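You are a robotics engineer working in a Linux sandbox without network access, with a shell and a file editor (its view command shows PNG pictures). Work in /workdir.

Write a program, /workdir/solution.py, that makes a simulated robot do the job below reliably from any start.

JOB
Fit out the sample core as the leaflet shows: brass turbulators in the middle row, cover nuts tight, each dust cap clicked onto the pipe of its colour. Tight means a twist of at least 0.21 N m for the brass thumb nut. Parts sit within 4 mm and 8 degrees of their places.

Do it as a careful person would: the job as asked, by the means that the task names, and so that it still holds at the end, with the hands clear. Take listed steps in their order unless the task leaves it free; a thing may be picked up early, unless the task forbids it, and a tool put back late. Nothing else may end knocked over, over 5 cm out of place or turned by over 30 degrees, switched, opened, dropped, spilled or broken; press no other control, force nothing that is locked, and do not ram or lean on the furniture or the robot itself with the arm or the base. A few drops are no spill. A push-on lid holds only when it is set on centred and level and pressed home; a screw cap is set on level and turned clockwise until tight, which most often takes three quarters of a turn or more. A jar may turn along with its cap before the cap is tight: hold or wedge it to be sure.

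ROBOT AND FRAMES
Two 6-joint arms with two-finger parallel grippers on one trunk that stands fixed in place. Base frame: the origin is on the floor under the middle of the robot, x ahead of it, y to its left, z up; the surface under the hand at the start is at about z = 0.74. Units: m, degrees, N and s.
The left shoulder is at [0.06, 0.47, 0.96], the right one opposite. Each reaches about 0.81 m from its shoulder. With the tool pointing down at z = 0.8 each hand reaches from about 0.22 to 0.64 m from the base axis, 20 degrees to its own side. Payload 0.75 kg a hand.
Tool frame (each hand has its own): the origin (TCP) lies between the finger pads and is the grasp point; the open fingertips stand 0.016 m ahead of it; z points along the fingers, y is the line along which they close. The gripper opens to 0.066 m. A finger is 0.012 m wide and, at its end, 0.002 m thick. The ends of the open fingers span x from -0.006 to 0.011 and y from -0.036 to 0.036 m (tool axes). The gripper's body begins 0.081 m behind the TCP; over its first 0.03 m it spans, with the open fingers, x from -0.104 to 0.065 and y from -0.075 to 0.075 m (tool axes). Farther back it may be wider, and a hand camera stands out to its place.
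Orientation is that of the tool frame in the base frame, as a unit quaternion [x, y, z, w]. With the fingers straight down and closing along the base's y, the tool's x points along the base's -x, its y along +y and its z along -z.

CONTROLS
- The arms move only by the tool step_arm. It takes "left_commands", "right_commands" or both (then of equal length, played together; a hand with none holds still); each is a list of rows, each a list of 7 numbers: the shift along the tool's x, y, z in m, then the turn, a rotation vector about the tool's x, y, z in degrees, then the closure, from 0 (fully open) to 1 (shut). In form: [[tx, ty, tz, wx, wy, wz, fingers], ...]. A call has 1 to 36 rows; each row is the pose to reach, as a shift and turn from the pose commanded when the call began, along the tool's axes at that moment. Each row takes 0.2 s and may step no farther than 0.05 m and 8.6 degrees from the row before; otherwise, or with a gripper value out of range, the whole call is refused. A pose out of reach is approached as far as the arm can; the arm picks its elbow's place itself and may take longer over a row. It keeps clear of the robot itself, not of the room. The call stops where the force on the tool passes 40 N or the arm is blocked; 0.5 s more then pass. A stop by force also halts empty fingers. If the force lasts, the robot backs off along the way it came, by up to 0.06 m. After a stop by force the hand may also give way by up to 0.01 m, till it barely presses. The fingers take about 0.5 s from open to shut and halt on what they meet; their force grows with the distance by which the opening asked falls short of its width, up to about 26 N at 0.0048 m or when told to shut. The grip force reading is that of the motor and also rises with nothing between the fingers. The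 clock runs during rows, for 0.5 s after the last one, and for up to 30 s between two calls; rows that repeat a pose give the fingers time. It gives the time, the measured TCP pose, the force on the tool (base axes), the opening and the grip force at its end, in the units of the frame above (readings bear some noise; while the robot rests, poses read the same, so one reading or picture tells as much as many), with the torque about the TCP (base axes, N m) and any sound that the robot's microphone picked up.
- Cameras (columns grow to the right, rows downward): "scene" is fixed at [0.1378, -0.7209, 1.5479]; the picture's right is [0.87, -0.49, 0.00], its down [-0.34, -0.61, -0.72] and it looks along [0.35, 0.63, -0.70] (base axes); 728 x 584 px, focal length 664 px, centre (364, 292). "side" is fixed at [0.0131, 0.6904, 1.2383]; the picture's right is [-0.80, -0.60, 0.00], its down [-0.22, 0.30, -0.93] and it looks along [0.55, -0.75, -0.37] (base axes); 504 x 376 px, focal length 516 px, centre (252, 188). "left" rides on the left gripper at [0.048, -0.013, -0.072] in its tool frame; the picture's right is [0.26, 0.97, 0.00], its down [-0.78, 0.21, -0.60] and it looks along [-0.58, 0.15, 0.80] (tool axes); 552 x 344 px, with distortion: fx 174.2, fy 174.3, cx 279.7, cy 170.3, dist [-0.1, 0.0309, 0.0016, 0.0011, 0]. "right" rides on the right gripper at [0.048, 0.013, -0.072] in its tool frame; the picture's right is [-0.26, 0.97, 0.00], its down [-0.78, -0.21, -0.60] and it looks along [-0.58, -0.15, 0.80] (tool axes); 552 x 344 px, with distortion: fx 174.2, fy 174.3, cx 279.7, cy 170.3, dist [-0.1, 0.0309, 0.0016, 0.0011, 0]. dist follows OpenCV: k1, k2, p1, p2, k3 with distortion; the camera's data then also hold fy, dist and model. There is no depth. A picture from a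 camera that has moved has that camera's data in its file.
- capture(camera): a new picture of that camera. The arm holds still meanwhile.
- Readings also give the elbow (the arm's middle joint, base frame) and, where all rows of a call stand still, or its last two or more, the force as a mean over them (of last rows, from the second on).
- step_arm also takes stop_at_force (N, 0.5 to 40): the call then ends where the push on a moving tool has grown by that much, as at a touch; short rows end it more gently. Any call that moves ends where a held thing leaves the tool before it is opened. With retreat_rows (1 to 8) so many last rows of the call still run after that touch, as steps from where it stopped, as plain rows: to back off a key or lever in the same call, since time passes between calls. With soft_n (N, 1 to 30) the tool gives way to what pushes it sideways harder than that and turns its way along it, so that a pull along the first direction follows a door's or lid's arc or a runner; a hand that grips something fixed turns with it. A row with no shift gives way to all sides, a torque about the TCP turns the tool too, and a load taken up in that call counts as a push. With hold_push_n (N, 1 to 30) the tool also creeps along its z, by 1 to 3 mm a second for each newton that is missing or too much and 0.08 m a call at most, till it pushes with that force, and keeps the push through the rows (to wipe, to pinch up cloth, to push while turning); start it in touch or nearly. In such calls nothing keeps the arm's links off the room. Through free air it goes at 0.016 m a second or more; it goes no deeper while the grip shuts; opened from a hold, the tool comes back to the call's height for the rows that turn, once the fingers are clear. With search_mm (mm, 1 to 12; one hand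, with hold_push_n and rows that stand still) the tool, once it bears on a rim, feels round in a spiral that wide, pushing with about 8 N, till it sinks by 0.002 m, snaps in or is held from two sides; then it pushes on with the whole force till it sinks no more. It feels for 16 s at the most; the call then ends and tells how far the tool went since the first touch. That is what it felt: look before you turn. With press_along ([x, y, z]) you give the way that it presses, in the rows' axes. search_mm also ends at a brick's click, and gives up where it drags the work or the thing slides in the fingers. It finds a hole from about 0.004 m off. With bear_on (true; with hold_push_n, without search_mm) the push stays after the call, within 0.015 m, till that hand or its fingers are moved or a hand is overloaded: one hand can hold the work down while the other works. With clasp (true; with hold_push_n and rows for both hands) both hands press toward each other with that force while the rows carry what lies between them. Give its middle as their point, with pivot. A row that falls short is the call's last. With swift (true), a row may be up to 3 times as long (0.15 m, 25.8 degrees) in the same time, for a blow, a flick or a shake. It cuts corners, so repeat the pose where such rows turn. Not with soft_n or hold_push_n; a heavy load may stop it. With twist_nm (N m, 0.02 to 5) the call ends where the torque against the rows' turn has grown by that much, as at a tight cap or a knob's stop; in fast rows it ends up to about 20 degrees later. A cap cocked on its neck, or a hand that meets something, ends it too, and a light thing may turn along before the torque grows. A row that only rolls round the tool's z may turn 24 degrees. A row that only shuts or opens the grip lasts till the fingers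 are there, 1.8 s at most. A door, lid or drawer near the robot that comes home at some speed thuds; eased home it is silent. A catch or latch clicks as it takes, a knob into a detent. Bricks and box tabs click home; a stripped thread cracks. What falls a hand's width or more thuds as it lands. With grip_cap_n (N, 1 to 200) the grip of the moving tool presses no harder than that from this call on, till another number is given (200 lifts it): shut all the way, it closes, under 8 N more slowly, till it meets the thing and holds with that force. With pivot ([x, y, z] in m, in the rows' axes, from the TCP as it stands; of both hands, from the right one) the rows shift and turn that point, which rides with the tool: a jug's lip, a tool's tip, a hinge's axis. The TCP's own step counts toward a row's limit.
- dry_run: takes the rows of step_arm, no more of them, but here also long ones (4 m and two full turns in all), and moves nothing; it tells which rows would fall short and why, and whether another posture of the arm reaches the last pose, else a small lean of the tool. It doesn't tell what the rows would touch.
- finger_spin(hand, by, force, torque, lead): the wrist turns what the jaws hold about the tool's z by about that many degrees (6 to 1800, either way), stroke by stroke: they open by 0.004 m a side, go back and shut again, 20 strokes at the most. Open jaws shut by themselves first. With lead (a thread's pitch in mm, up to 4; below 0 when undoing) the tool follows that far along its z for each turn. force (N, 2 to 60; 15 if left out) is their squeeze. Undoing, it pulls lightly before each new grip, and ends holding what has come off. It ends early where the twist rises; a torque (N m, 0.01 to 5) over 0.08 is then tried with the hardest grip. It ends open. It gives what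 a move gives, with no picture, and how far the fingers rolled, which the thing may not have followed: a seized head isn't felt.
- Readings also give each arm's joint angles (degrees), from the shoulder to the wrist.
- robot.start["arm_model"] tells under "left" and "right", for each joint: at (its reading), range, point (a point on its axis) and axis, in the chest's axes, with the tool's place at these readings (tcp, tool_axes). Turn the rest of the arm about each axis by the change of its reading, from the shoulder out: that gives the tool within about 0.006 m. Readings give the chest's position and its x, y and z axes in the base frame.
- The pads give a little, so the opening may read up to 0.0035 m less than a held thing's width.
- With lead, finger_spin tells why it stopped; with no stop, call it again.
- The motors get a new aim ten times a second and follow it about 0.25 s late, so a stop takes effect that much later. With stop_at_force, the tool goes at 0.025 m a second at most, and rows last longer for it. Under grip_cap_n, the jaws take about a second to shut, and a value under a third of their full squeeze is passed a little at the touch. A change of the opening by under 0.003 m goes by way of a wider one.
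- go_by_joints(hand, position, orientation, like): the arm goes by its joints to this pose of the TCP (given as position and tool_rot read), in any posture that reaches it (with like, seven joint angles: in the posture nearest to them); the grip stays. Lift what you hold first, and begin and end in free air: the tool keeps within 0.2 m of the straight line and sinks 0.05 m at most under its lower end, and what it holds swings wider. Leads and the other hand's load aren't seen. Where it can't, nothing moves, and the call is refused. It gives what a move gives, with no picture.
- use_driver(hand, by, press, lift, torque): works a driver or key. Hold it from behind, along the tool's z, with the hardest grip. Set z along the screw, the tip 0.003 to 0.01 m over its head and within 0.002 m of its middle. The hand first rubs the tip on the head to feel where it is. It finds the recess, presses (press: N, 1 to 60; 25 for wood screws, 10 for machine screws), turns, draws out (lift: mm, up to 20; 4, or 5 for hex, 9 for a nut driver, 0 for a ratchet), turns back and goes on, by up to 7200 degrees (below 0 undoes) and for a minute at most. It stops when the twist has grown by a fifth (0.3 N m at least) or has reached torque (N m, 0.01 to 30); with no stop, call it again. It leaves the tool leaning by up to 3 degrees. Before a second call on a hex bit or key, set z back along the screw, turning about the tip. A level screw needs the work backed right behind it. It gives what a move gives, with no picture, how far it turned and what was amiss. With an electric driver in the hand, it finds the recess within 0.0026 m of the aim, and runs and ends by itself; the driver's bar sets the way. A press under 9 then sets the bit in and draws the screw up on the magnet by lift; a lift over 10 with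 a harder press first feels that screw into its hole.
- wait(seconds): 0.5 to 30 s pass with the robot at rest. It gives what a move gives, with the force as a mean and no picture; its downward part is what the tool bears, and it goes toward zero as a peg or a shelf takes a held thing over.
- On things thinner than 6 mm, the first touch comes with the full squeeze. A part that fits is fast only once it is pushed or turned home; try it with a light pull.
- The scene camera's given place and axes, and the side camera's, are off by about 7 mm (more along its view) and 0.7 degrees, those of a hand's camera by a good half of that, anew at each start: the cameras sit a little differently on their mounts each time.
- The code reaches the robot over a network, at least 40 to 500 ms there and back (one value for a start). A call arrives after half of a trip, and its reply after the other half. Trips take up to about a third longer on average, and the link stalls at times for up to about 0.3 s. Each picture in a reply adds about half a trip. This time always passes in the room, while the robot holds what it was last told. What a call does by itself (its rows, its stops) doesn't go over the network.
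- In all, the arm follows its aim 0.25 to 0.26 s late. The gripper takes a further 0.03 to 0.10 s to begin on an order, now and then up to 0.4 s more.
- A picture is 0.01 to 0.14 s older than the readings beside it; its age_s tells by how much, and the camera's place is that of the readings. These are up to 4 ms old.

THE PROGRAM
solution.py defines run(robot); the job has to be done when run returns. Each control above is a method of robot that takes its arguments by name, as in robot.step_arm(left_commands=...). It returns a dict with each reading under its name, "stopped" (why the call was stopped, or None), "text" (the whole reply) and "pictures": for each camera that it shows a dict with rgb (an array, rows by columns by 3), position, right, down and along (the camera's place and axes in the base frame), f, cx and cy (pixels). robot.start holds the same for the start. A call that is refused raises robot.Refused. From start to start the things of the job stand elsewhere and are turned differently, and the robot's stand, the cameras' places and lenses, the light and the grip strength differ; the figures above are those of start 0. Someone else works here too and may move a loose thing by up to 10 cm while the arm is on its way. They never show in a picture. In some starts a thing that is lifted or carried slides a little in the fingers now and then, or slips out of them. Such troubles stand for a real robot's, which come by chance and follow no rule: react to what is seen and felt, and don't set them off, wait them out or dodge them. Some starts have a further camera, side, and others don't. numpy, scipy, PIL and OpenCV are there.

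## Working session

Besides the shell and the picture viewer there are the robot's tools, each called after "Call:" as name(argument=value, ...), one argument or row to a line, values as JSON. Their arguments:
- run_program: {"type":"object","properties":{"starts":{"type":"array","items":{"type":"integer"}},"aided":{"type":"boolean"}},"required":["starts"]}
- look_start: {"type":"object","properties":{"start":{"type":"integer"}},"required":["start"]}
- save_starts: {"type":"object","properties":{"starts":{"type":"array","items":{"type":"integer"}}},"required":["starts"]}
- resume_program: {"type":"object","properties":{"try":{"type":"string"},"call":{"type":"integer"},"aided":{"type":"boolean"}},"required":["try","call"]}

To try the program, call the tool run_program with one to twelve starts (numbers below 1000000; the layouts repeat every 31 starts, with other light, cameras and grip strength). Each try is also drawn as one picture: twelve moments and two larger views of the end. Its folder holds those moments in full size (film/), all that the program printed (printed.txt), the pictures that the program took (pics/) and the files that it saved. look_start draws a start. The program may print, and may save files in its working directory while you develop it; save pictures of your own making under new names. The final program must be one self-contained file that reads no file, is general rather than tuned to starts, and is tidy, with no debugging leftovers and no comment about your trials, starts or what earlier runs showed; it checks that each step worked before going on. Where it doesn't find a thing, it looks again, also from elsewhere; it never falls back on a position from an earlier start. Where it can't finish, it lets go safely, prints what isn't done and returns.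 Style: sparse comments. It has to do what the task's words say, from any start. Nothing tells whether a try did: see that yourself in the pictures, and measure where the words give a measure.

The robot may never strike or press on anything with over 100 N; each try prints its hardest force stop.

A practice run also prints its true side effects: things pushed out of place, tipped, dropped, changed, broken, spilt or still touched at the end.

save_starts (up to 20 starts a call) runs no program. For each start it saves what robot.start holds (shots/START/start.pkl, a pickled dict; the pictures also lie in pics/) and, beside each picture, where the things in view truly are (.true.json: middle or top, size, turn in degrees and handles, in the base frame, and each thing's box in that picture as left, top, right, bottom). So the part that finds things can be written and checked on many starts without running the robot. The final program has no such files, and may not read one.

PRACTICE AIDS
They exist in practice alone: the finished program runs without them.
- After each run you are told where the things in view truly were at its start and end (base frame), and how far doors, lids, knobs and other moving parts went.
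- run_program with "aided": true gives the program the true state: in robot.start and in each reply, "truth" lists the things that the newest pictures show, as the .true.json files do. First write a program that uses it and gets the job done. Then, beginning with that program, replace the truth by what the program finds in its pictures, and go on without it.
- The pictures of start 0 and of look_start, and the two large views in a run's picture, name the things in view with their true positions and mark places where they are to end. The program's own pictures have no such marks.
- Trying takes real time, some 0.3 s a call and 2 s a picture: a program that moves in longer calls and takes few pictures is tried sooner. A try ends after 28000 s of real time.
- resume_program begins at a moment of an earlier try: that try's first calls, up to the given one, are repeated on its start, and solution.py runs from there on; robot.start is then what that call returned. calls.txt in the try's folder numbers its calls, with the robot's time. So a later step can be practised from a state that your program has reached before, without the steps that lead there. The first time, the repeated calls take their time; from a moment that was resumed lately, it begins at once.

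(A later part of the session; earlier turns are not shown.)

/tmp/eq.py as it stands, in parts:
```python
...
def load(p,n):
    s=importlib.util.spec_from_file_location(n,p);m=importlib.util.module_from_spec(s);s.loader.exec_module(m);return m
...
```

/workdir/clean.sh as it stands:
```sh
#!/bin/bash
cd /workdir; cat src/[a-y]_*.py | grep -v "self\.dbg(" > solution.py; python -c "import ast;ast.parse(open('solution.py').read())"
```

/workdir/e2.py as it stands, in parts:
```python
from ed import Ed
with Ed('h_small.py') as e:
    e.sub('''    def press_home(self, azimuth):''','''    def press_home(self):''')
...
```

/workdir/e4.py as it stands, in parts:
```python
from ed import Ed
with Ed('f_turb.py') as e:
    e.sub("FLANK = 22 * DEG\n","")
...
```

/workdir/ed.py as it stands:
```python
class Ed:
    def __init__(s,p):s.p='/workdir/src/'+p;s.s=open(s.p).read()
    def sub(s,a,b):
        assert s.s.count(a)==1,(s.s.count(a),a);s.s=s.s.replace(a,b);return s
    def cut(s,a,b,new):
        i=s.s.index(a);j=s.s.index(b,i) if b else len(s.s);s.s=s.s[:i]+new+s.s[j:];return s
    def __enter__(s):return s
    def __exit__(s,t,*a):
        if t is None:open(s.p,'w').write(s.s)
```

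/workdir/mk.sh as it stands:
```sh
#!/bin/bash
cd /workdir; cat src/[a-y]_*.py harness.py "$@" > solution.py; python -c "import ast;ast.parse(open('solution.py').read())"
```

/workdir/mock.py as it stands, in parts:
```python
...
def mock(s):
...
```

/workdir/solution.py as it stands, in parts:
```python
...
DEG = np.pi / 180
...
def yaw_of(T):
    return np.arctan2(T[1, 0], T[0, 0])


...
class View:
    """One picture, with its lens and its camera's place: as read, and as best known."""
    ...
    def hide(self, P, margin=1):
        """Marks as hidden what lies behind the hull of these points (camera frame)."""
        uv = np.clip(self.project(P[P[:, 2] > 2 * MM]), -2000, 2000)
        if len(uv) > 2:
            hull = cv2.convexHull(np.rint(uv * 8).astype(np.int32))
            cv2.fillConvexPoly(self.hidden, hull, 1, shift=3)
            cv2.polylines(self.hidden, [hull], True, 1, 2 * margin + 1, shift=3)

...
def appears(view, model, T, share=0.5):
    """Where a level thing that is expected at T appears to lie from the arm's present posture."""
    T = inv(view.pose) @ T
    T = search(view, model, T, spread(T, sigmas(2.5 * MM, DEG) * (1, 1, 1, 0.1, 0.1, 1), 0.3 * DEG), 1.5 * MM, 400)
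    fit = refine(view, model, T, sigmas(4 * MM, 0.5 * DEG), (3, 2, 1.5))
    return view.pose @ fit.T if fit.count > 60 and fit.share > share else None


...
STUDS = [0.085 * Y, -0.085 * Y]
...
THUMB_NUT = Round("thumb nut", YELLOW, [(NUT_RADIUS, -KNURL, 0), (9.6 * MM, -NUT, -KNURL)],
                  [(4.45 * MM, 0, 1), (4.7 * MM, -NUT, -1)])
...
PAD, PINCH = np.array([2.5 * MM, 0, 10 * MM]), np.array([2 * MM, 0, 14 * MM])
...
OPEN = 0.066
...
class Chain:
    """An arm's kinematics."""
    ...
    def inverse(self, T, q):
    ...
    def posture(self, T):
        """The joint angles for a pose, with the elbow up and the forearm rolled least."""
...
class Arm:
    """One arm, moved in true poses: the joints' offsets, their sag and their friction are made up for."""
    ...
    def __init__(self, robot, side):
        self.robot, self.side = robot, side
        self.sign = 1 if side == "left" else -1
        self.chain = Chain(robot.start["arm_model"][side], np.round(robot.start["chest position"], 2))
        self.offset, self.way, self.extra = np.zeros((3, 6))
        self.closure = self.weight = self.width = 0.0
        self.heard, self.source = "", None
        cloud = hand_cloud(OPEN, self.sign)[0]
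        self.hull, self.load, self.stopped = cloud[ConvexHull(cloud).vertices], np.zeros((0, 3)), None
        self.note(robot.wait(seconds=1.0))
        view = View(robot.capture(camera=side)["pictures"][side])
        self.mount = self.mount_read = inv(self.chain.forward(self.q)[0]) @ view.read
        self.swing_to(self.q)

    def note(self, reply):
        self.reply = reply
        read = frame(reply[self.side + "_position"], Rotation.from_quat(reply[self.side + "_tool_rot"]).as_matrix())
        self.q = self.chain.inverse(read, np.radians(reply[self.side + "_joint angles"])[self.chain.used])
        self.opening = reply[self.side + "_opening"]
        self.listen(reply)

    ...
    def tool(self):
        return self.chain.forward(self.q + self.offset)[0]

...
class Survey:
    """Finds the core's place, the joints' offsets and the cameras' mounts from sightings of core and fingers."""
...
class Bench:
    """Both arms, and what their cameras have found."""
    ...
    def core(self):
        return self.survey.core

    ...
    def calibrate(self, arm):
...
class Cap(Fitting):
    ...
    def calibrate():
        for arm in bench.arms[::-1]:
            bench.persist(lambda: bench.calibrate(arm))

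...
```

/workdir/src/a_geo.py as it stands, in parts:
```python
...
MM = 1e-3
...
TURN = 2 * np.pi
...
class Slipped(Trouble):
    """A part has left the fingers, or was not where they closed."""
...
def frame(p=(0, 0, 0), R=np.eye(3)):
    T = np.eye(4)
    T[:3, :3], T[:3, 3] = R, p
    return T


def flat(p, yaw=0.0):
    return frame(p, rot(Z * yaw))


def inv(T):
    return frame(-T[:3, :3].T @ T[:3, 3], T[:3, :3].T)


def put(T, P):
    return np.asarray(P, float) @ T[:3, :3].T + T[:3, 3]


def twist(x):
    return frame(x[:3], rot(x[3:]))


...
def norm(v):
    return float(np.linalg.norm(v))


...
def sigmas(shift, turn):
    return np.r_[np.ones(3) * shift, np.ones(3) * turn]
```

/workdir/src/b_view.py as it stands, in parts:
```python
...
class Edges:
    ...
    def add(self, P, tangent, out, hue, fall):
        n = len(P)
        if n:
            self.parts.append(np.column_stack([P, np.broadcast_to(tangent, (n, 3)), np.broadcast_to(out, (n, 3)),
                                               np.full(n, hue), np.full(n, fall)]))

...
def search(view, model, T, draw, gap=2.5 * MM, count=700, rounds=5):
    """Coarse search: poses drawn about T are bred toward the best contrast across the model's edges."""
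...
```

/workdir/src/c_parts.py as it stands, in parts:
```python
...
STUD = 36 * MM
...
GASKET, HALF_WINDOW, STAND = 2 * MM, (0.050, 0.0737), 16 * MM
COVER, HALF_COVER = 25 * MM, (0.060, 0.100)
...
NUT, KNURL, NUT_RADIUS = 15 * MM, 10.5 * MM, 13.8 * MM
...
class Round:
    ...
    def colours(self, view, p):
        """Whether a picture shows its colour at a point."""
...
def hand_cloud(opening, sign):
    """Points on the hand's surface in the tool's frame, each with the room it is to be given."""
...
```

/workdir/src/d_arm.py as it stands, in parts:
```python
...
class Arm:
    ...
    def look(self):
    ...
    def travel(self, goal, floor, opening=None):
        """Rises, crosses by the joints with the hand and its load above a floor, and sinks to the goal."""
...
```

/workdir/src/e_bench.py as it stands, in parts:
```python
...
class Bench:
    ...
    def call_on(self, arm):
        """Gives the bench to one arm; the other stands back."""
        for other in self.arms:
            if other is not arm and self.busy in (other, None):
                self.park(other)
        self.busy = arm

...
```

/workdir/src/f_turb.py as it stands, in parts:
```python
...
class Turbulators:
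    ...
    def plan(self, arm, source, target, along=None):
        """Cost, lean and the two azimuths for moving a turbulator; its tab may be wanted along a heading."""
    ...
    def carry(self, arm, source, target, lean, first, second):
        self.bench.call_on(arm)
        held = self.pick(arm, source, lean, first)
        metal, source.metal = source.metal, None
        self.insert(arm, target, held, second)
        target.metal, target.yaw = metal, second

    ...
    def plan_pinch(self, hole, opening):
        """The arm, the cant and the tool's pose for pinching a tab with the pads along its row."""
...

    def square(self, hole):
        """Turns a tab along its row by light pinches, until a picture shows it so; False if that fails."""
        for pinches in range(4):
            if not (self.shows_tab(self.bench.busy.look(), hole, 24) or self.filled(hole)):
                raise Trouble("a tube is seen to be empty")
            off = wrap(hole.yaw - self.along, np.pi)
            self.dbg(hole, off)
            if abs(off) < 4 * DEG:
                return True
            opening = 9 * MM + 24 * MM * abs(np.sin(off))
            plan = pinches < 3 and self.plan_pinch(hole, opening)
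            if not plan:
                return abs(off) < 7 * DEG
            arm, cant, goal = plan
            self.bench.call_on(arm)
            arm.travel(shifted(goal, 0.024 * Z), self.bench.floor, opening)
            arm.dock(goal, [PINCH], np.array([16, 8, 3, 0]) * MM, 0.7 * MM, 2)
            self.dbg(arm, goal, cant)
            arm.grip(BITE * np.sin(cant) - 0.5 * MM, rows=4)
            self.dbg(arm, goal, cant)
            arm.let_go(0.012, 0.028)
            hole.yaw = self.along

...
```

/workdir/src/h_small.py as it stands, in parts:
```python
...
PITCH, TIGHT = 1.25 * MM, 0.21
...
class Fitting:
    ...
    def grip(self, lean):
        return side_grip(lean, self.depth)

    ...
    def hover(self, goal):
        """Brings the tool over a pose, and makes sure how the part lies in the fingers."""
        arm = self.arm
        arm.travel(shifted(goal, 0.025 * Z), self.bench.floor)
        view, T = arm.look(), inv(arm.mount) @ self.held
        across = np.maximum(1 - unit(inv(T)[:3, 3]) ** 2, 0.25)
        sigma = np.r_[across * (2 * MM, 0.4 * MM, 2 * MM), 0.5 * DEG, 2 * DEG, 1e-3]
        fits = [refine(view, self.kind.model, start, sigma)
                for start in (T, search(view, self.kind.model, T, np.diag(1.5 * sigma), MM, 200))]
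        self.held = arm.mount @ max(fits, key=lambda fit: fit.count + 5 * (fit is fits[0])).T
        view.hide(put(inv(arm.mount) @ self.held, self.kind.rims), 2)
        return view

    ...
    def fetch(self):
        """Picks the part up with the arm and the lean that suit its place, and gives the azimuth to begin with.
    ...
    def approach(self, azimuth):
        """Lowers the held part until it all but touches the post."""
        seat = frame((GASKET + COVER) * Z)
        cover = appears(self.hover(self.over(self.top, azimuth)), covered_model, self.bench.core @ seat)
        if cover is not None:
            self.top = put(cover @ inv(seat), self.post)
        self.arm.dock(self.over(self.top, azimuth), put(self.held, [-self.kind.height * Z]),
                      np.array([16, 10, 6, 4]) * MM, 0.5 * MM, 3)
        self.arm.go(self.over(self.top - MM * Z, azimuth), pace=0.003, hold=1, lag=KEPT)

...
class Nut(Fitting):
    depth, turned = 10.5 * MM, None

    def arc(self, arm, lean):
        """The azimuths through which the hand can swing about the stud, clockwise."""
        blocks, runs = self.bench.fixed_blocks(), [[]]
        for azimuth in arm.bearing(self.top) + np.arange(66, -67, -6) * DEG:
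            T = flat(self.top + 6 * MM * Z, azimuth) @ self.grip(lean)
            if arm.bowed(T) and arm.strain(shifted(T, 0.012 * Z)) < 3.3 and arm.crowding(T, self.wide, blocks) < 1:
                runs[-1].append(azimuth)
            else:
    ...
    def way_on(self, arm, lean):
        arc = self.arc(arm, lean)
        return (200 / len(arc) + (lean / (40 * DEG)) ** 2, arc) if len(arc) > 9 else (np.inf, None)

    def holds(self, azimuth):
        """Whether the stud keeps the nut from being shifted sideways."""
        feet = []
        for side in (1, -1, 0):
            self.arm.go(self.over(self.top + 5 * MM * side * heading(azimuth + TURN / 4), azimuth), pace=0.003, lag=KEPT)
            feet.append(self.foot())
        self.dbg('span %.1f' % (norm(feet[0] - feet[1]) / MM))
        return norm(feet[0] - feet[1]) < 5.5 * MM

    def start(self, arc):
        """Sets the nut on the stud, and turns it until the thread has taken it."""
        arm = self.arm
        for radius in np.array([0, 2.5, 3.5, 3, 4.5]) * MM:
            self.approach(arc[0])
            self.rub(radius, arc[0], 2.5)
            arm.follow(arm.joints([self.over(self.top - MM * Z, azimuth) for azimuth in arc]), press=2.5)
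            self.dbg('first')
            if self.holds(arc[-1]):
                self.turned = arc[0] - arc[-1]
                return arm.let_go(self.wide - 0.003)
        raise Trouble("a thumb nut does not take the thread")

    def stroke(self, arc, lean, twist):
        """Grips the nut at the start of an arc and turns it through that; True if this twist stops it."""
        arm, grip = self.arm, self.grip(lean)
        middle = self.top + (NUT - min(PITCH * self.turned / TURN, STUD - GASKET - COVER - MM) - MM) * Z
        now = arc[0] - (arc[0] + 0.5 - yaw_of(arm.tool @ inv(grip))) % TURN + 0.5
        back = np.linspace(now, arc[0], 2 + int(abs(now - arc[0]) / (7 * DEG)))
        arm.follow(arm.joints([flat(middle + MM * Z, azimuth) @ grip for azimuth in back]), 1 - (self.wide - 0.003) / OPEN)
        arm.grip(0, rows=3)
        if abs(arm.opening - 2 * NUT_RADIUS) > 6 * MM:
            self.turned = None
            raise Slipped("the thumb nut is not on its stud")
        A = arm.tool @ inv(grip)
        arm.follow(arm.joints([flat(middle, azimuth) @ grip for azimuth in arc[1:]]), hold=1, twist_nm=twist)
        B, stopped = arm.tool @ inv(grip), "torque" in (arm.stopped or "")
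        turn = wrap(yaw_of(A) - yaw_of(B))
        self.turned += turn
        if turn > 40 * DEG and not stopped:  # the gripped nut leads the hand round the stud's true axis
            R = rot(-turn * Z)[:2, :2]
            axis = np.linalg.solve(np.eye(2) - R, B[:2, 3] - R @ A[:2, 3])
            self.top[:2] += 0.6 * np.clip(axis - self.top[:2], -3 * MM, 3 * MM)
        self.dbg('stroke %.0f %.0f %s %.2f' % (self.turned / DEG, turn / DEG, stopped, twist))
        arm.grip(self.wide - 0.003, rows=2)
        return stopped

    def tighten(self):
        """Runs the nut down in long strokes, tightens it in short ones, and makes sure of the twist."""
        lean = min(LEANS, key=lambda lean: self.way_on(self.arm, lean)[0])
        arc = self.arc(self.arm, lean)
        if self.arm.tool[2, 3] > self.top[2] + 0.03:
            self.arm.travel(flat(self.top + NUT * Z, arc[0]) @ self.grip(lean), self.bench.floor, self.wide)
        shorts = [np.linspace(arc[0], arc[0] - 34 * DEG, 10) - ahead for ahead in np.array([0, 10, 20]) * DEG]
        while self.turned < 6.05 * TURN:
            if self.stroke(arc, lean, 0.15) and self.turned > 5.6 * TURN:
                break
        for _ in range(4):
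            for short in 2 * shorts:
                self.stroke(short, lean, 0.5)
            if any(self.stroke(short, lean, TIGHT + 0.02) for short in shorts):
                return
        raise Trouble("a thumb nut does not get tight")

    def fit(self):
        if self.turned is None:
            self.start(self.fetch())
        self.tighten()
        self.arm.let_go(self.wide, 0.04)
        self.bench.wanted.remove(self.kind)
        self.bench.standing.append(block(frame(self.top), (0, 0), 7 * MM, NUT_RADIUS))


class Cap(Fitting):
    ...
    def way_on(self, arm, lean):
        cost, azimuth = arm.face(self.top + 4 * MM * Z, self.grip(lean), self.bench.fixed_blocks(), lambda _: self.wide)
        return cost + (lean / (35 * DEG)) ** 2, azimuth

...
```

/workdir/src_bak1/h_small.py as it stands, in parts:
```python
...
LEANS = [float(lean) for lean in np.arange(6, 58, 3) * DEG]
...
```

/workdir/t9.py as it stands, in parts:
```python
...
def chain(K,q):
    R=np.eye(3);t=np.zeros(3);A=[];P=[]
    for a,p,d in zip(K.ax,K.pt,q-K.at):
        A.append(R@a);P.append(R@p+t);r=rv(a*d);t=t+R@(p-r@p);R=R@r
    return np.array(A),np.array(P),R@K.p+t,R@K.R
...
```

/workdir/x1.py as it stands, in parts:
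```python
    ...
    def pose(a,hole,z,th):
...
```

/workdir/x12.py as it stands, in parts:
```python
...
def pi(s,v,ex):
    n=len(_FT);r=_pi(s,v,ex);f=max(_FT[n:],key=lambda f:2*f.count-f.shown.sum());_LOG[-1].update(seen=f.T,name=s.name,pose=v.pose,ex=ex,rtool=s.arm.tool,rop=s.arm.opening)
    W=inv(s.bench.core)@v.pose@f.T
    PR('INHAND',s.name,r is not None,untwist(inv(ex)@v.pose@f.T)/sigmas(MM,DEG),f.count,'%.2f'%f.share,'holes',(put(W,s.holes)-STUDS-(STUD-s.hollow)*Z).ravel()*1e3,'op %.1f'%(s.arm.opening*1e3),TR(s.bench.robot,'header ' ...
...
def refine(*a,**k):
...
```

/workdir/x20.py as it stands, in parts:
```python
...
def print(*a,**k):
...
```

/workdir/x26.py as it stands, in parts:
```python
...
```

View /workdir/v/a.png

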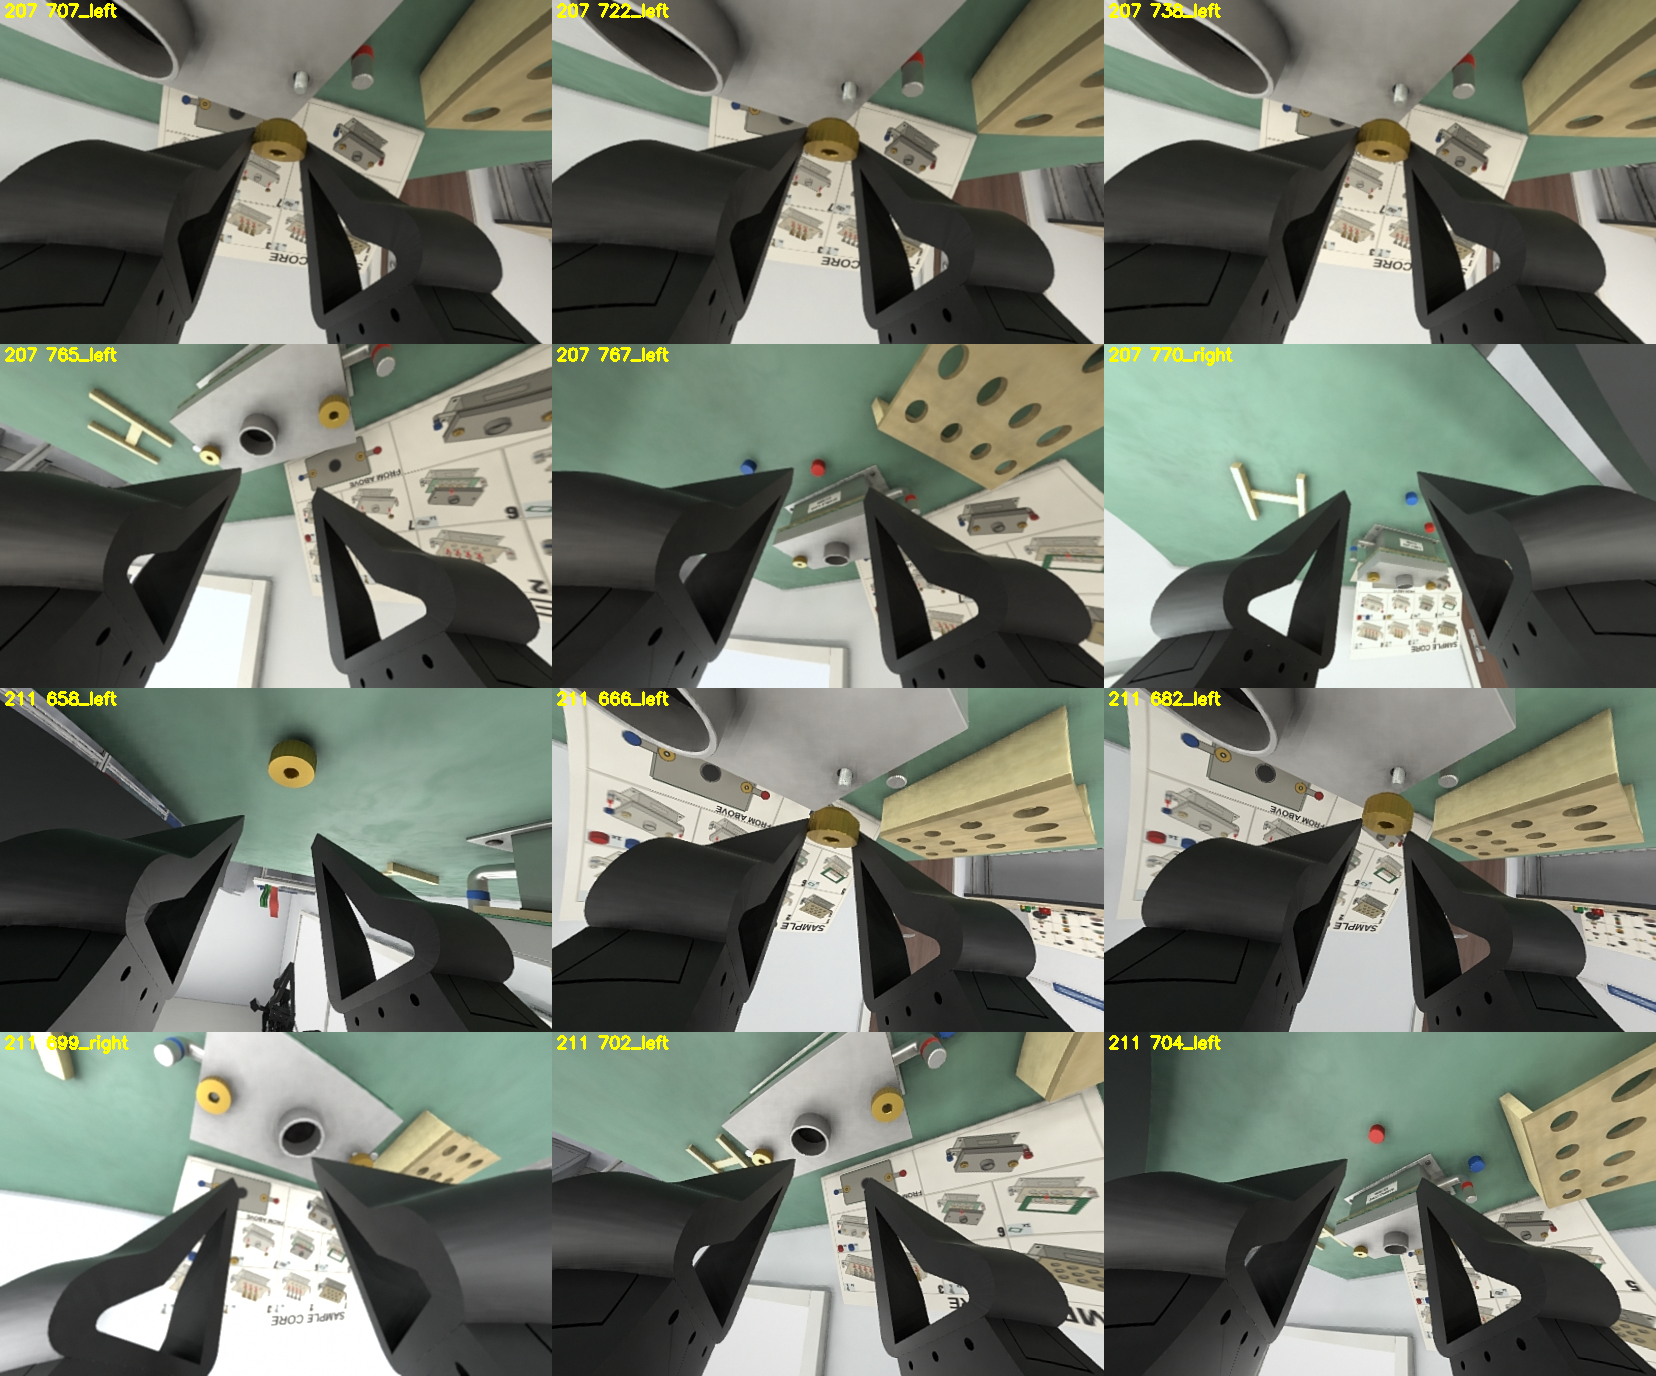

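```bash
cd /workdir && python - <<'E'
from ed import Ed
with Ed('h_small.py') as e:
    e.sub("    depth, turned = 10.5 * MM, None\n","    depth, turned, turner = 10.5 * MM, 0.0, None\n")
    e.sub('''    def holds(self, azimuth):''','''    def swing(self):
        """The lean and the azimuths that give the longest strokes."""
        lean = min(LEANS, key=lambda lean: self.way_on(self.arm, lean)[0])
        return lean, self.arc(self.arm, lean)

    def crown(self):
        """The middle of the nut's top face, as far down the stud as it has been turned."""
        return self.top + (NUT - min(PITCH * self.turned / TURN, STUD - GASKET - COVER - MM) - MM) * Z

    def on_stud(self):
        """Whether a picture shows the nut on its stud; the stud's place is then taken from it."""
        self.arm, self.top = self.turner, put(self.bench.core, self.post)
        self.bench.call_on(self.arm)
        (lean, arc), doubt = self.swing(), np.array([3, 3, 1.4, 1, 1, 1]) * MM
        for azimuth in (arc[0], arc[len(arc) // 2], arc[-1]):
            self.arm.travel(flat(self.crown() + 0.04 * Z, azimuth) @ self.grip(lean), self.bench.floor, self.wide)
            view = self.arm.look()
            T = search(view, self.kind.model, inv(view.pose) @ frame(self.crown()), np.diag(doubt), 1.6 * MM, 200)
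            fit = refine(view, self.kind.model, T, doubt, (3, 2, 1.5))
            seen = put(view.pose, fit.T[:3, 3])
            self.dbg('first stud %s %d %.2f %s' % ((seen - self.crown()) / MM, fit.count, fit.share, self.kind.colours(view, seen - KNURL / 2 * Z)))
            if fit.count >= 20 and fit.share > 0.62 and self.kind.colours(view, seen - KNURL / 2 * Z):
                self.top += seen - self.crown()
                return True
        return False

    def holds(self, azimuth):''')
    e.sub('''        arm = self.arm
        for radius in np.array([0, 2.5, 3.5, 3, 4.5]) * MM:''','''        arm = self.turner = self.arm
        self.turned = arc[0] - arc[-1]
        for radius in np.array([0, 2.5, 3.5, 3, 4.5]) * MM:''')
    e.sub('''                self.turned = arc[0] - arc[-1]
                return arm.let_go''','''                return arm.let_go''')
    e.sub('''        arm, grip = self.arm, self.grip(lean)
        middle = self.top + (NUT - min(PITCH * self.turned / TURN, STUD - GASKET - COVER - MM) - MM) * Z
''','''        arm, grip, middle = self.arm, self.grip(lean), self.crown()
''')
    e.sub('''            self.turned = None
            raise Slipped("the thumb nut is not on its stud")''','''            raise Slipped("the fingers missed the thumb nut on its stud")''')
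    e.sub('''        lean = min(LEANS, key=lambda lean: self.way_on(self.arm, lean)[0])
        arc = self.arc(self.arm, lean)
        if self.arm.tool''','''        lean, arc = self.swing()
        if self.arm.tool''')
    e.sub('''        if self.turned is None:
            self.start(self.fetch())''','''        if not (self.turner and self.on_stud()):
            self.start(self.fetch())''')
E
sed -i 's/2\*f.count-f.shown.sum()/f.score/g' x20.py x12.py x26.py; sed -i "s/s\.force/np.array(r[s.side + '_force'])/g" harness.py; sed -i "s/a\.force/r[a.side+'_force']/g" x20.py x12.py x26.py; grep -n "shown\|\.force\b\|\.rms\|\.tag\b" harness.py x12.py x20.py x26.py | cut -c1-80
python - <<'E'
import re,glob,numpy as np
R=[]
for f in glob.glob('/workdir/runs/05[14]_start*/log.txt'):
    L=open(f).read().split('\n');prev=''
    for i,l in enumerate(L):
        if 'APPEARS' in l and 'HOVER' in L[i-1]:
            m=re.search(r'APPEARS \[(.*)\] (\d+) ([\d.]+)',l)
            if m:R.append([*map(float,m[1].split()),int(m[2]),float(m[3])])
            else:print('none',f[-20:],l)
R=np.array(R);np.set_printoptions(precision=1,suppress=True,linewidth=200);print(len(R));print(np.percentile(R,[0,2,10,50,90,98,100],axis=0))
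print(R[np.argsort(-np.abs(R[:,:3]).max(1))[:6]])
E
```

```text
none 051_start100/log.txt [500] APPEARS None 59 0.79
none 054_start148/log.txt [666] APPEARS None 60 0.83
none 051_start116/log.txt [505] APPEARS None 57 0.79
none 054_start136/log.txt [605] APPEARS None 60 0.78
none /051_start93/log.txt [491] APPEARS None 58 0.81
88
[[ -2.6  -2.2  -0.9  -0.3  -0.5  -1.   63.    0.7]
 [ -1.7  -1.6  -0.4  -0.2  -0.4  -0.8  70.    0.7]
 [ -0.9  -0.8   0.1  -0.1  -0.2  -0.4  79.4   0.7]
 [ -0.1   0.    0.6   0.    0.   -0.  126.5   0.8]
 [  0.8   1.1   1.1   0.3   0.3   0.4 157.9   0.9]
 [  1.1   1.4   1.5   0.4   0.6   0.6 178.    0.9]
 [  1.1   1.4   1.9   0.5   0.6   0.6 189.    1. ]]
[[ -2.6  -0.3   0.9  -0.1  -0.1   0.5  75.    0.8]
 [ -1.1  -2.2   0.4   0.2  -0.4  -0.1  72.    0.8]
 [  1.1  -0.1   1.9   0.5   0.6  -0.1 127.    0.9]
 [ -0.4  -1.9   0.6   0.   -0.3   0.3  78.    0.7]
 [ -1.9   0.3   0.9  -0.1  -0.1  -0.1 104.    0.8]
 [ -0.7  -0.3   1.8   0.1  -0.2  -0.1 122.    0.8]]
```

Call:
save_starts(
  starts=[207],
)

```text
shots/207: start.pkl, pics/000_scene.true.json, pics/000_right.true.json, pics/000_left.true.json, pics/000_side.true.json
```

```bash
cd /workdir && ./clean.sh && cat > t100.py <<'E'
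import sys,json,glob,pickle,cv2,numpy as np
from solution import *
np.set_printoptions(precision=1,suppress=True,linewidth=200)
S=sys.argv[1];D=f'runs/055_start{S}/pics/';st=pickle.load(open('shots/207/start.pkl','rb'))
def pic(n):
    j=json.load(open(D+n+'.json'));j['rgb']=cv2.imread(D+n+'.png')[...,::-1];return j
names=sorted(f.split('/')[-1][:-4] for f in glob.glob(D+'*.png') if not f.split('/')[-1].startswith('000'))
print(names[:24])
arms={}
for side in('left','right'):
    a=Arm.__new__(Arm);a.side=side;a.sign=1 if side=='left' else -1;a.opening=OPEN;a.heard=''
    a.chain=Chain(st['arm_model'][side],np.round(st['chest position'],2));a.offset=np.zeros(6)
    read=frame(st[side+'_position'],Rotation.from_quat(st[side+'_tool_rot']).as_matrix())
    a.q=a.chain.inverse(read,np.radians(st[side+'_joint angles'])[a.chain.used])
    a.mount=a.mount_read=inv(read)@View(st['pictures'][side]).read;arms[side]=a
class Rb:
    def capture(s,camera):return dict(text='',pictures={camera:pic(s.n)})
rb=Rb()
for a in arms.values():a.robot=rb
B=Bench.__new__(Bench);B.left,B.right=B.arms=[arms['left'],arms['right']];B.survey=Survey(B.arms)
def look(n):
    rb.n=n;a=arms[n.split('_')[1]];a.q=a.chain.posture(View(pic(n)).read@inv(a.mount_read));return a.look()
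todo=iter(names[2:]);B.regard=lambda *a:look(next(todo))
for a in B.arms[::-1]:B.calibrate(a)
print('core',B.core[:3,3]*1e3,yaw_of(B.core)/DEG)
seat=frame((GASKET+COVER)*Z);post=STUDS[0]+STUD*Z;a=B.left;a.opening=.0265
for n in sys.argv[2:]:
    v=look(n+'_left');T=put(v.pose,[0,0,0])
    nut=frame(put(a.tool,PAD)+(5*MM)*Z);v.hide(put(inv(v.pose)@nut,THUMB_NUT.rims),2)
    c=appears(v,covered_model,B.core@seat)
    print(n,'tool-top',(a.tool[:3,3]-put(B.core,post))*1e3,None if c is None else (put(c@inv(seat),post)-put(B.core,post))*1e3)
E
python t100.py 207 693 707 722 738
```

```text
['002_left', '005_right', '011_right', '013_right', '016_right', '018_right', '021_right', '023_right', '026_right', '028_right', '031_right', '035_left', '037_left', '040_left', '042_left', '045_left', '047_left', '050_left', '052_left', '055_left', '057_left', '060_left', '073_left', '094_right']
core [581.9 -19.7 812. ] 0.16125830729012527
693 tool-top [-0.2 -5.3 47.9] [-1.8 -1.3  0.9]
707 tool-top [-2.3 -6.9 49.3] [-1.8 -1.2  0.6]
722 tool-top [-3.2 -6.5 41.4] [-1.8 -1.3  0.8]
738 tool-top [-3.  -6.3 40.1] [-1.6 -1.2  0.8]
```

```bash
cd /workdir && cat >> t100.py <<'E'
rng=np.random.default_rng(1)
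for n in sys.argv[2:]:
    out=[]
    for k in range(10):
        v=look(n+'_left');nut=frame(put(a.tool,PAD)+(5*MM)*Z+rng.normal(size=3)*1.5*MM);v.hide(put(inv(v.pose)@nut,THUMB_NUT.rims),2)
        c=appears(v,covered_model,B.core@seat@twist(rng.normal(size=6)*sigmas(.2*MM,.02*DEG)))
        out.append('None' if c is None else str((put(c@inv(seat),post)-put(B.core,post))*1e3))
    print(n,*out)
E
python t100.py 207 693 707 722 738 | tail -4; python - <<'E'
from ed import Ed
with Ed('h_small.py') as e:
    e.sub('''        if cover is not None:
            self.top = put(cover @ inv(seat), self.post)
''','''        if cover is not None and norm(put(cover @ inv(seat), self.post) - put(self.bench.core, self.post)) < 4.5 * MM:
            self.top = put(cover @ inv(seat), self.post)
''')
E
cat > x28.py <<'E'
_ns=Nut.start
def ns(s,arc):
    _ns(s,arc);PR('NOTE first forced',s.top*1e3);raise Slipped('forced')
Nut.start=ns
_nf=Nut.fetch
def nf(s):
    if not s.turner:
        s.turner=s.bench.right if s.post[1]<0 else s.bench.left
        PR('NOTE first empty stud ->',s.on_stud());s.turner=None
    return _nf(s)
Nut.fetch=nf
E
```

```text
693 [-1.9 -1.3  0.9] [-1.9 -1.3  1. ] [-1.9 -1.3  0.9] [-1.8 -1.3  0.9] [-1.8 -1.3  0.9] [-1.8 -1.3  0.9] [-1.8 -1.3  0.9] [-1.8 -1.3  0.9] [-1.9 -1.3  0.9] [-1.8 -1.3  0.9]
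707 [-1.8 -1.2  0.6] [-1.8 -1.2  0.6] [-1.8 -1.2  0.6] [-1.8 -1.2  0.6] [-1.8 -1.2  0.6] [-1.8 -1.2  0.6] [-1.8 -1.2  0.6] [-1.8 -1.2  0.6] [-1.8 -1.2  0.6] [-1.9 -1.2  0.7]
722 [-1.7 -1.3  0.8] [-1.8 -1.3  0.8] [-1.8 -1.3  0.8] [-1.7 -1.3  0.8] [-1.8 -1.3  0.9] [-1.8 -1.3  0.8] [-1.8 -1.3  0.8] [-1.7 -1.3  0.8] [-1.7 -1.3  0.8] [-1.7 -1.3  0.8]
738 [-1.9 -1.2  0.9] [-1.6 -1.2  0.8] [-1.6 -1.2  0.8] [-1.7 -1.2  0.9] [-1.7 -1.2  0.9] [-1.6 -1.2  0.8] [-1.6 -1.2  0.8] [-1.5 -1.2  0.8] [-1.6 -1.2  0.8] [-1.6 -1.2  0.8]
```

```bash
cd /workdir && ./mk.sh x12.py x20.py x26.py x28.py && python -c "
import os;os.chdir('/tmp');exec(open('/workdir/solution.py').read());print('ok')"
```

```text
ok
```

Call:
run_program(
  starts=[207,211],
)

```text
start 207: the program ran to its end; ended at 902 s after 493 calls; force stops 0; side effects: none; picture: runs/057_start207/film.png
truly, at the start (base frame, m): steel turbulator middle [0.404, 0.217, 0.786], turned -66.0 degrees; steel turbulator middle [0.448, 0.15, 0.786], turned -57.0 degrees; steel turbulator middle [0.443, 0.242, 0.786], turned -48.0 degrees; steel turbulator middle [0.464, 0.208, 0.786], turned -66.0 degrees; steel turbulator middle [0.503, 0.234, 0.786], turned -57.0 degrees; steel turbulator middle [0.525, 0.2, 0.786], turned -48.0 degrees; steel turbulator middle [0.519, 0.292, 0.786], turned -66.0 degrees; steel turbulator middle [0.541, 0.259, 0.786], turned -57.0 degrees; brass turbulator middle [0.426, 0.183, 0.786], turned -48.0 degrees; brass turbulator middle [0.486, 0.175, 0.786], turned -66.0 degrees; brass turbulator middle [0.481, 0.267, 0.786], turned -57.0 degrees; header gasket middle [0.528, -0.34, 0.757], turned -79.0 degrees; header cover middle [0.723, -0.29, 0.765], turned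 -67.0 degrees; brass thumb nut middle [0.485, -0.054, 0.747], turned -79.0 degrees; brass thumb nut middle [0.48, -0.108, 0.747], turned 1.0 degrees; red dust cap middle [0.481, 0.003, 0.748], turned -116.0 degrees
truly, at the end (base frame, m): steel turbulator middle [0.616, -0.04, 0.788], turned -89.0 degrees; steel turbulator middle [0.552, -0.04, 0.788], turned -89.0 degrees; steel turbulator middle [0.617, -0.075, 0.788], turned 91.0 degrees; steel turbulator middle [0.617, 0.037, 0.788], turned -22.0 degrees; steel turbulator middle [0.551, -0.077, 0.788], turned -90.0 degrees; steel turbulator middle [0.551, 0.036, 0.788], turned -88.0 degrees; steel turbulator middle [0.617, -0.002, 0.788], turned -91.0 degrees; steel turbulator middle [0.552, -0.002, 0.788], turned -88.0 degrees; brass turbulator middle [0.584, -0.057, 0.788], turned -92.0 degrees; brass turbulator middle [0.585, -0.021, 0.788], turned -89.0 degrees; brass turbulator middle [0.585, 0.017, 0.788], turned -88.0 degrees; header gasket middle [0.585, -0.019, 0.813], turned -90.0 degrees; header cover middle [0.585, -0.02, 0.839], turned -90.0 degrees; brass thumb nut middle [0.485, -0.054, 0.747], turned -79.0 degrees; brass thumb nut middle [0.48, -0.108, 0.747], turned 1.0 degrees; red dust cap middle [0.481, 0.003, 0.748], turned -116.0 degrees
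ValueError: matmul: Input operand 1 does not have enough dimensions (has 0, gufunc core with signature (n?,k),(k,m?)->(n?,m?) requires 1)

start 211: the program ran to its end; ended at 860 s after 475 calls; force stops 0; side effects: none; picture: runs/057_start211/film.png
truly, at the start (base frame, m): steel turbulator middle [0.464, 0.305, 0.786], turned -93.0 degrees; steel turbulator middle [0.472, 0.226, 0.786], turned -84.0 degrees; steel turbulator middle [0.509, 0.31, 0.786], turned -75.0 degrees; steel turbulator middle [0.513, 0.27, 0.786], turned -93.0 degrees; steel turbulator middle [0.559, 0.275, 0.786], turned -84.0 degrees; steel turbulator middle [0.563, 0.235, 0.786], turned -75.0 degrees; steel turbulator middle [0.601, 0.319, 0.786], turned -93.0 degrees; steel turbulator middle [0.605, 0.279, 0.786], turned -84.0 degrees; brass turbulator middle [0.468, 0.265, 0.786], turned -75.0 degrees; brass turbulator middle [0.517, 0.23, 0.786], turned -93.0 degrees; brass turbulator middle [0.555, 0.315, 0.786], turned -84.0 degrees; header gasket middle [0.557, -0.317, 0.757], turned -102.0 degrees; header cover middle [0.734, -0.293, 0.765], turned -93.0 degrees; brass thumb nut middle [0.291, -0.086, 0.747], turned -125.0 degrees; brass thumb nut middle [0.478, -0.156, 0.747], turned -121.0 degrees; red dust cap middle [0.398, 0.036, 0.748], turned 58.0 degrees
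truly, at the end (base frame, m): steel turbulator middle [0.565, -0.077, 0.788], turned -90.0 degrees; steel turbulator middle [0.566, 0.038, 0.788], turned -90.0 degrees; steel turbulator middle [0.567, -0.037, 0.788], turned -91.0 degrees; steel turbulator middle [0.567, -0.002, 0.788], turned -90.0 degrees; steel turbulator middle [0.502, -0.078, 0.788], turned -90.0 degrees; steel turbulator middle [0.502, -0.04, 0.788], turned -90.0 degrees; steel turbulator middle [0.502, 0.036, 0.788], turned -90.0 degrees; steel turbulator middle [0.502, -0.001, 0.788], turned -90.0 degrees; brass turbulator middle [0.536, -0.057, 0.788], turned -90.0 degrees; brass turbulator middle [0.534, -0.021, 0.788], turned -90.0 degrees; brass turbulator middle [0.534, 0.016, 0.788], turned -89.0 degrees; header gasket middle [0.535, -0.019, 0.813], turned -90.0 degrees; header cover middle [0.535, -0.019, 0.839], turned -90.0 degrees; brass thumb nut middle [0.291, -0.086, 0.747], turned -125.0 degrees; brass thumb nut middle [0.478, -0.156, 0.747], turned -121.0 degrees; red dust cap middle [0.398, 0.036, 0.748], turned 58.0 degrees
ValueError: matmul: Input operand 1 does not have enough dimensions (has 0, gufunc core with signature (n?,k),(k,m?)->(n?,m?) requires 1)
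```

```bash
cd /workdir; ./clean.sh; tail -12 runs/057_start207/log.txt | cut -c1-170; grep -E "SQUARE [0-3] |MOVE.* [0-3] steel|PINCH" runs/057_start207/log.txt | head -22 | cut -c1-150; ls runs/057_start207/pics/*.png | tail -2; python - <<'E'
import glob,re,collections
d=collections.defaultdict(list)
for f in glob.glob('/workdir/runs/05[47]_start*/log.txt'):
    seen=set()
    for l in open(f):
        m=re.search(r'SQUARE (\d+) off (\S+)',l)
        if m and m[1] not in seen:seen.add(m[1]);d[int(m[1])].append(round(float(m[2])))
for k in sorted(d):print(k,sorted(d[k]))
E
```

```text
  File "solution.py", line 2410, in nf
    PR('NOTE first empty stud ->',s.on_stud());s.turner=None
                                  ~~~~~~~~~^^
  File "solution.py", line 2083, in on_stud
    self.dbg('first stud %s %d %.2f %s' % ((seen - self.crown()) / MM, fit.count, fit.share, self.kind.colours(view, seen - KNURL / 2 * Z)))
    ~~~~~~~~^^^^^^^^^^^^^^^^^^^^^^^^^^^^^^^^^^^^^^^^^^^^^^^^^^^^^^^^^^^^^^^^^^^^^^^^^^^^^^^^^^^^^^^^^^^^^^^^^^^^^^^^^^^^^^^^^^^^^^^^^^^^^^^^
  File "solution.py", line 2360, in fn
    PR('NOTE',w,(put(a.tool@s.held,-s.kind.height*Z)-s.top)*1e3,'op %.1f'%(a.opening*1e3),'Fo',np.round(r[a.side+'_force']),'M',r[a.side+'_moment'],'lag',(a.aim-a.q)[3:]/
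                     ~~~~~~^~~~~~~
ValueError: matmul: Input operand 1 does not have enough dimensions (has 0, gufunc core with signature (n?,k),(k,m?)->(n?,m?) requires 1)

[493] PRINT ValueError: matmul: Input operand 1 does not have enough dimensions (has 0, gufunc core with signature (n?,k),(k,m?)->(n?,m?) requires 1)
[68] MOVE right 18 0 steel [60.   18.06 60.33] skew 24
[87] SQUARE 0 off -29.0 clear 0.73 true []
[92] PINCH right cant 30 lean 9 miss [-0.36 -0.08  0.62] turn 0.3 op 20.8 asked 20.6 grip 0.1
[93] PINCH right cant 30 lean 9 miss [-0.75  1.44  0.33] turn 0.4 op 4.3 asked 2.5 grip 8.2
[96] SQUARE 0 off -0.2 clear 0.78 true []
[96] MOVE left 2 1 steel [ 60.   -61.8  -57.61] skew -5
[114] SQUARE 1 off 30.9 clear 0.90 true []
[120] PINCH right cant 22 lean 39 miss [-0.41  0.28  1.19] turn -0.3 op 21.1 asked 21.3 grip 0.0
[121] PINCH right cant 22 lean 39 miss [-1.28  1.11  0.1 ] turn -0.3 op 4.0 asked 1.8 grip 8.9
[124] SQUARE 1 off 2.9 clear 0.84 true []
[124] MOVE left 11 2 steel [ 51.   -51.42 -50.41] skew 5
[143] SQUARE 2 off 39.1 clear 0.91 true []
[151] PINCH left cant 30 lean 39 miss [-0.25 -0.53 -1.85] turn -0.3 op 24.9 asked 24.1 grip 0.1
[152] PINCH left cant 30 lean 39 miss [-2.28 -1.53 -2.  ] turn 0.2 op 5.5 asked 2.5 grip 13.7
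[155] SQUARE 2 off -2.3 clear 0.91 true []
[155] MOVE left 4 3 steel [ 54.   -53.25 -58.05] skew 3
[176] SQUARE 3 off 67.2 clear 0.91 true []
[204] PINCH right cant 15 lean 33 miss [0.45 0.09 0.56] turn -0.0 op 21.7 asked 21.5 grip 0.0
[205] PINCH right cant 15 lean 33 miss [-2.14  2.25 -1.05] turn 0.0 op 2.0 asked 1.1 grip 33.1
[234] PINCH left cant 25 lean 45 miss [-0.38  0.22 -3.05] turn 0.3 op 21.5 asked 21.5 grip 0.1
[235] PINCH left cant 25 lean 45 miss [-2.2  -0.27 -4.29] turn 0.4 op 5.3 asked 2.0 grip 13.0
[245] PINCH left cant 25 lean 45 miss [-0.28  0.38 -2.11] turn -0.3 op 11.3 asked 11.1 grip 0.1
runs/057_start207/pics/538_left.png
runs/057_start207/pics/542_right.png
0 [-40, -32, -29, -29, -25, -24, -1, 0, 2, 24, 27, 29, 31, 35]
1 [-26, -22, -21, 24, 26, 26, 27, 27, 28, 31, 32, 32, 32, 35]
2 [21, 23, 23, 28, 29, 30, 31, 33, 39, 40, 40, 45, 56, 60]
3 [21, 25, 26, 27, 28, 28, 31, 35, 38, 38, 41, 41, 42, 67]
4 [-20, -19, -10, 8, 15, 17, 22, 24, 26, 27, 28, 29, 30, 32]
5 [20, 20, 21, 23, 25, 27, 28, 28, 31, 31, 32, 33, 36, 41]
6 [20, 25, 25, 25, 27, 44, 44, 44, 45, 46, 46, 47, 50, 57]
7 [-22, -22, -20, 17, 17, 19, 19, 20, 21, 22, 22, 24, 26, 27]
8 [16, 17, 18, 21, 22, 23, 25, 27, 28, 28, 28, 29, 29, 49]
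9 [13, 15, 16, 17, 21, 22, 23, 23, 24, 25, 25, 25, 26, 26]
10 [18, 19, 19, 20, 22, 23, 23, 24, 24, 24, 24, 25, 26, 29]
```

```bash
cd /workdir && python - <<'E'
from ed import Ed
with Ed('f_turb.py') as e:
    e.sub('''    def square(self, hole):''','''    def rehang(self, hole):
        """Draws a turbulator from its tube and hangs it in again; False if no hand reaches it."""
        (cost, *plan), arm = min(((self.plan(arm, hole, hole), arm) for arm in self.bench.arms), key=lambda o: o[0][0])
        metal = hole.metal
        if cost < np.inf:
            try:
                self.carry(arm, hole, hole, *plan)
            finally:
                hole.metal = metal
        return cost < np.inf

    def square(self, hole):''')
    e.sub('''            if not plan:
                return abs(off) < 7 * DEG
''','''            if not plan:
                if pinches < 2 and abs(off) > 46 * DEG and self.rehang(hole):
                    continue
                return abs(off) < 7 * DEG
''')
E
./clean.sh; cat > t101.py <<'E'
from mock import *
for lay,n,off in ((21,3,67),(15,3,55),(4,2,60),(1,0,-60)):
    B=mock(lay);T=Turbulators(B);B.busy=B.left
    for t in T.tubes[:n+1]:t.metal='steel';t.yaw=T.along
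    h=T.tubes[n];h.yaw=T.along+off*DEG
    T.carry=lambda arm,a,b,*p:print('  carry',arm.side,np.round(np.array(p)/DEG))
    print(lay,n,off,'pinch',bool(T.plan_pinch(h,.009+.024*abs(np.sin(off*DEG)))),'rehang',T.rehang(h),h.metal)
E
python t101.py &
sed -n '1,/^print(.core./p' t100.py | sed "s#055_start{S}#{S}#; s#shots/207/start.pkl#shots/207/start.pkl#" > t102.py; cat >> t102.py <<'E'
B.covered=True;B.rack=None;B.standing=[];B.lying=[];B.call_on=lambda a:None
for n,k in (a.split(':') for a in sys.argv[2:]):
    a=arms[n.split('_')[1]];a.opening=.0416
    c=hand_cloud(OPEN,a.sign)[0];a.hull=c[ConvexHull(c).vertices];a.weight=0
    N=Nut(B,THUMB_NUT,STUDS[int(k)]+STUD*Z);N.turner=a;N.turned=2.0
    v=look(n);a.travel=lambda *x:None;a.look=lambda v=v:v
    import solution;rf=solution.refine
    def spy(*x,**k):f=rf(*x,**k);print('   ',f.count,round(f.share,2),end='');return f
    solution.refine=spy;r=N.on_stud();solution.refine=rf;del a.look
    print(' ',n,r,(N.top-put(B.core,N.post))*1e3,'dist %.2f'%norm(v.pose[:3,3]-N.top))
E
python t102.py 057_start207 542_right:1 | tail -1; python t102.py 055_start207 765_left:0 823_left:0 829_left:0 557_right:1 2>&1 | tail -4;  python t102.py 055_start207 765_left:0 829_left:0 557_right:1 738_left:0 2>&1 | tail -4; wait
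```

```text
  carry left [ 45. -43. -53.]
21 3 67 pinch False rehang True steel
  carry left [ 45. -42. -52.]
15 3 55 pinch True rehang True steel
  carry left [ 57. -20. -50.]
4 2 60 pinch False rehang True steel
  carry right [51. 43. 48.]
1 0 -60 pinch False rehang True steel
    0 0.0    0 0.0    0 0.0  542_right False [0. 0. 0.] dist 0.13
  File "/workdir/t102.py", line 6, in pic
    j=json.load(open(D+n+'.json'));j['rgb']=cv2.imread(D+n+'.png')[...,::-1];return j
                ~~~~^^^^^^^^^^^^^
FileNotFoundError: [Errno 2] No such file or directory: 'runs/055_start207/pics/823_left.json'
    64 0.98  765_left True [ 0.7 -0.3  0. ] dist 0.20
    65 1.0  829_left True [ 0.4 -0.2  0.2] dist 0.20
    0 0.0    0 0.0    0 0.0  557_right False [0. 0. 0.] dist 0.12
    5 0.07    5 0.07    5 0.07  738_left False [0. 0. 0.] dist 0.11
```

```bash
cd /workdir && ./clean.sh && grep -cE "dbg|PR\(|pickle|truth" solution.py; cp solution.py final_candidate.py; grep -n "def on_stud" -A16 solution.py; grep -n "def square" -A26 solution.py
```

```text
0
2082:    def on_stud(self):
2083-        """Whether a picture shows the nut on its stud; the stud's place is then taken from it."""
2084-        self.arm, self.top = self.turner, put(self.bench.core, self.post)
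2085-        self.bench.call_on(self.arm)
2086-        (lean, arc), doubt = self.swing(), np.array([3, 3, 1.4, 1, 1, 1]) * MM
2087-        for azimuth in (arc[0], arc[len(arc) // 2], arc[-1]):
2088-            self.arm.travel(flat(self.crown() + 0.04 * Z, azimuth) @ self.grip(lean), self.bench.floor, self.wide)
2089-            view = self.arm.look()
2090-            T = search(view, self.kind.model, inv(view.pose) @ frame(self.crown()), np.diag(doubt), 1.6 * MM, 200)
2091-            fit = refine(view, self.kind.model, T, doubt, (3, 2, 1.5))
2092-            seen = put(view.pose, fit.T[:3, 3])
2093-            if fit.count >= 20 and fit.share > 0.62 and self.kind.colours(view, seen - KNURL / 2 * Z):
2094-                self.top += seen - self.crown()
2095-                return True
2096-        return False
2097-
2098-    def holds(self, azimuth):
40:def squared_up(M):
41-    u, _, v = np.linalg.svd(np.asarray(M, float))
42-    return u @ v
43-
44-
45-def frame(p=(0, 0, 0), R=np.eye(3)):
46-    T = np.eye(4)
47-    T[:3, :3], T[:3, 3] = R, p
48-    return T
49-
50-
51-def flat(p, yaw=0.0):
52-    return frame(p, rot(Z * yaw))
53-
54-
55-def inv(T):
56-    return frame(-T[:3, :3].T @ T[:3, 3], T[:3, :3].T)
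57-
58-
59-def put(T, P):
60-    return np.asarray(P, float) @ T[:3, :3].T + T[:3, 3]
61-
62-
63-def twist(x):
64-    return frame(x[:3], rot(x[3:]))
65-
66-
--
1563:    def square(self, hole):
1564-        """Turns a tab along its row by light pinches, until a picture shows it so; False if that fails."""
1565-        for pinches in range(4):
1566-            if not (self.shows_tab(self.bench.busy.look(), hole, 24) or self.filled(hole)):
1567-                raise Trouble("a tube is seen to be empty")
1568-            off = wrap(hole.yaw - self.along, np.pi)
1569-            if abs(off) < 4 * DEG:
1570-                return True
1571-            opening = 9 * MM + 24 * MM * abs(np.sin(off))
1572-            plan = pinches < 3 and self.plan_pinch(hole, opening)
1573-            if not plan:
1574-                if pinches < 2 and abs(off) > 46 * DEG and self.rehang(hole):
1575-                    continue
1576-                return abs(off) < 7 * DEG
1577-            arm, cant, goal = plan
1578-            self.bench.call_on(arm)
1579-            arm.travel(shifted(goal, 0.024 * Z), self.bench.floor, opening)
1580-            arm.dock(goal, [PINCH], np.array([16, 8, 3, 0]) * MM, 0.7 * MM, 2)
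1581-            arm.grip(BITE * np.sin(cant) - 0.5 * MM, rows=4)
1582-            arm.let_go(0.012, 0.028)
1583-            hole.yaw = self.along
1584-
1585-    def fill(self, row, metal):
1586-        for tube in row:
1587-            for leg in self.route(tube, row, metal):
1588-                self.move(*leg)
1589-            if not self.bench.persist(functools.partial(self.square, tube)):
```

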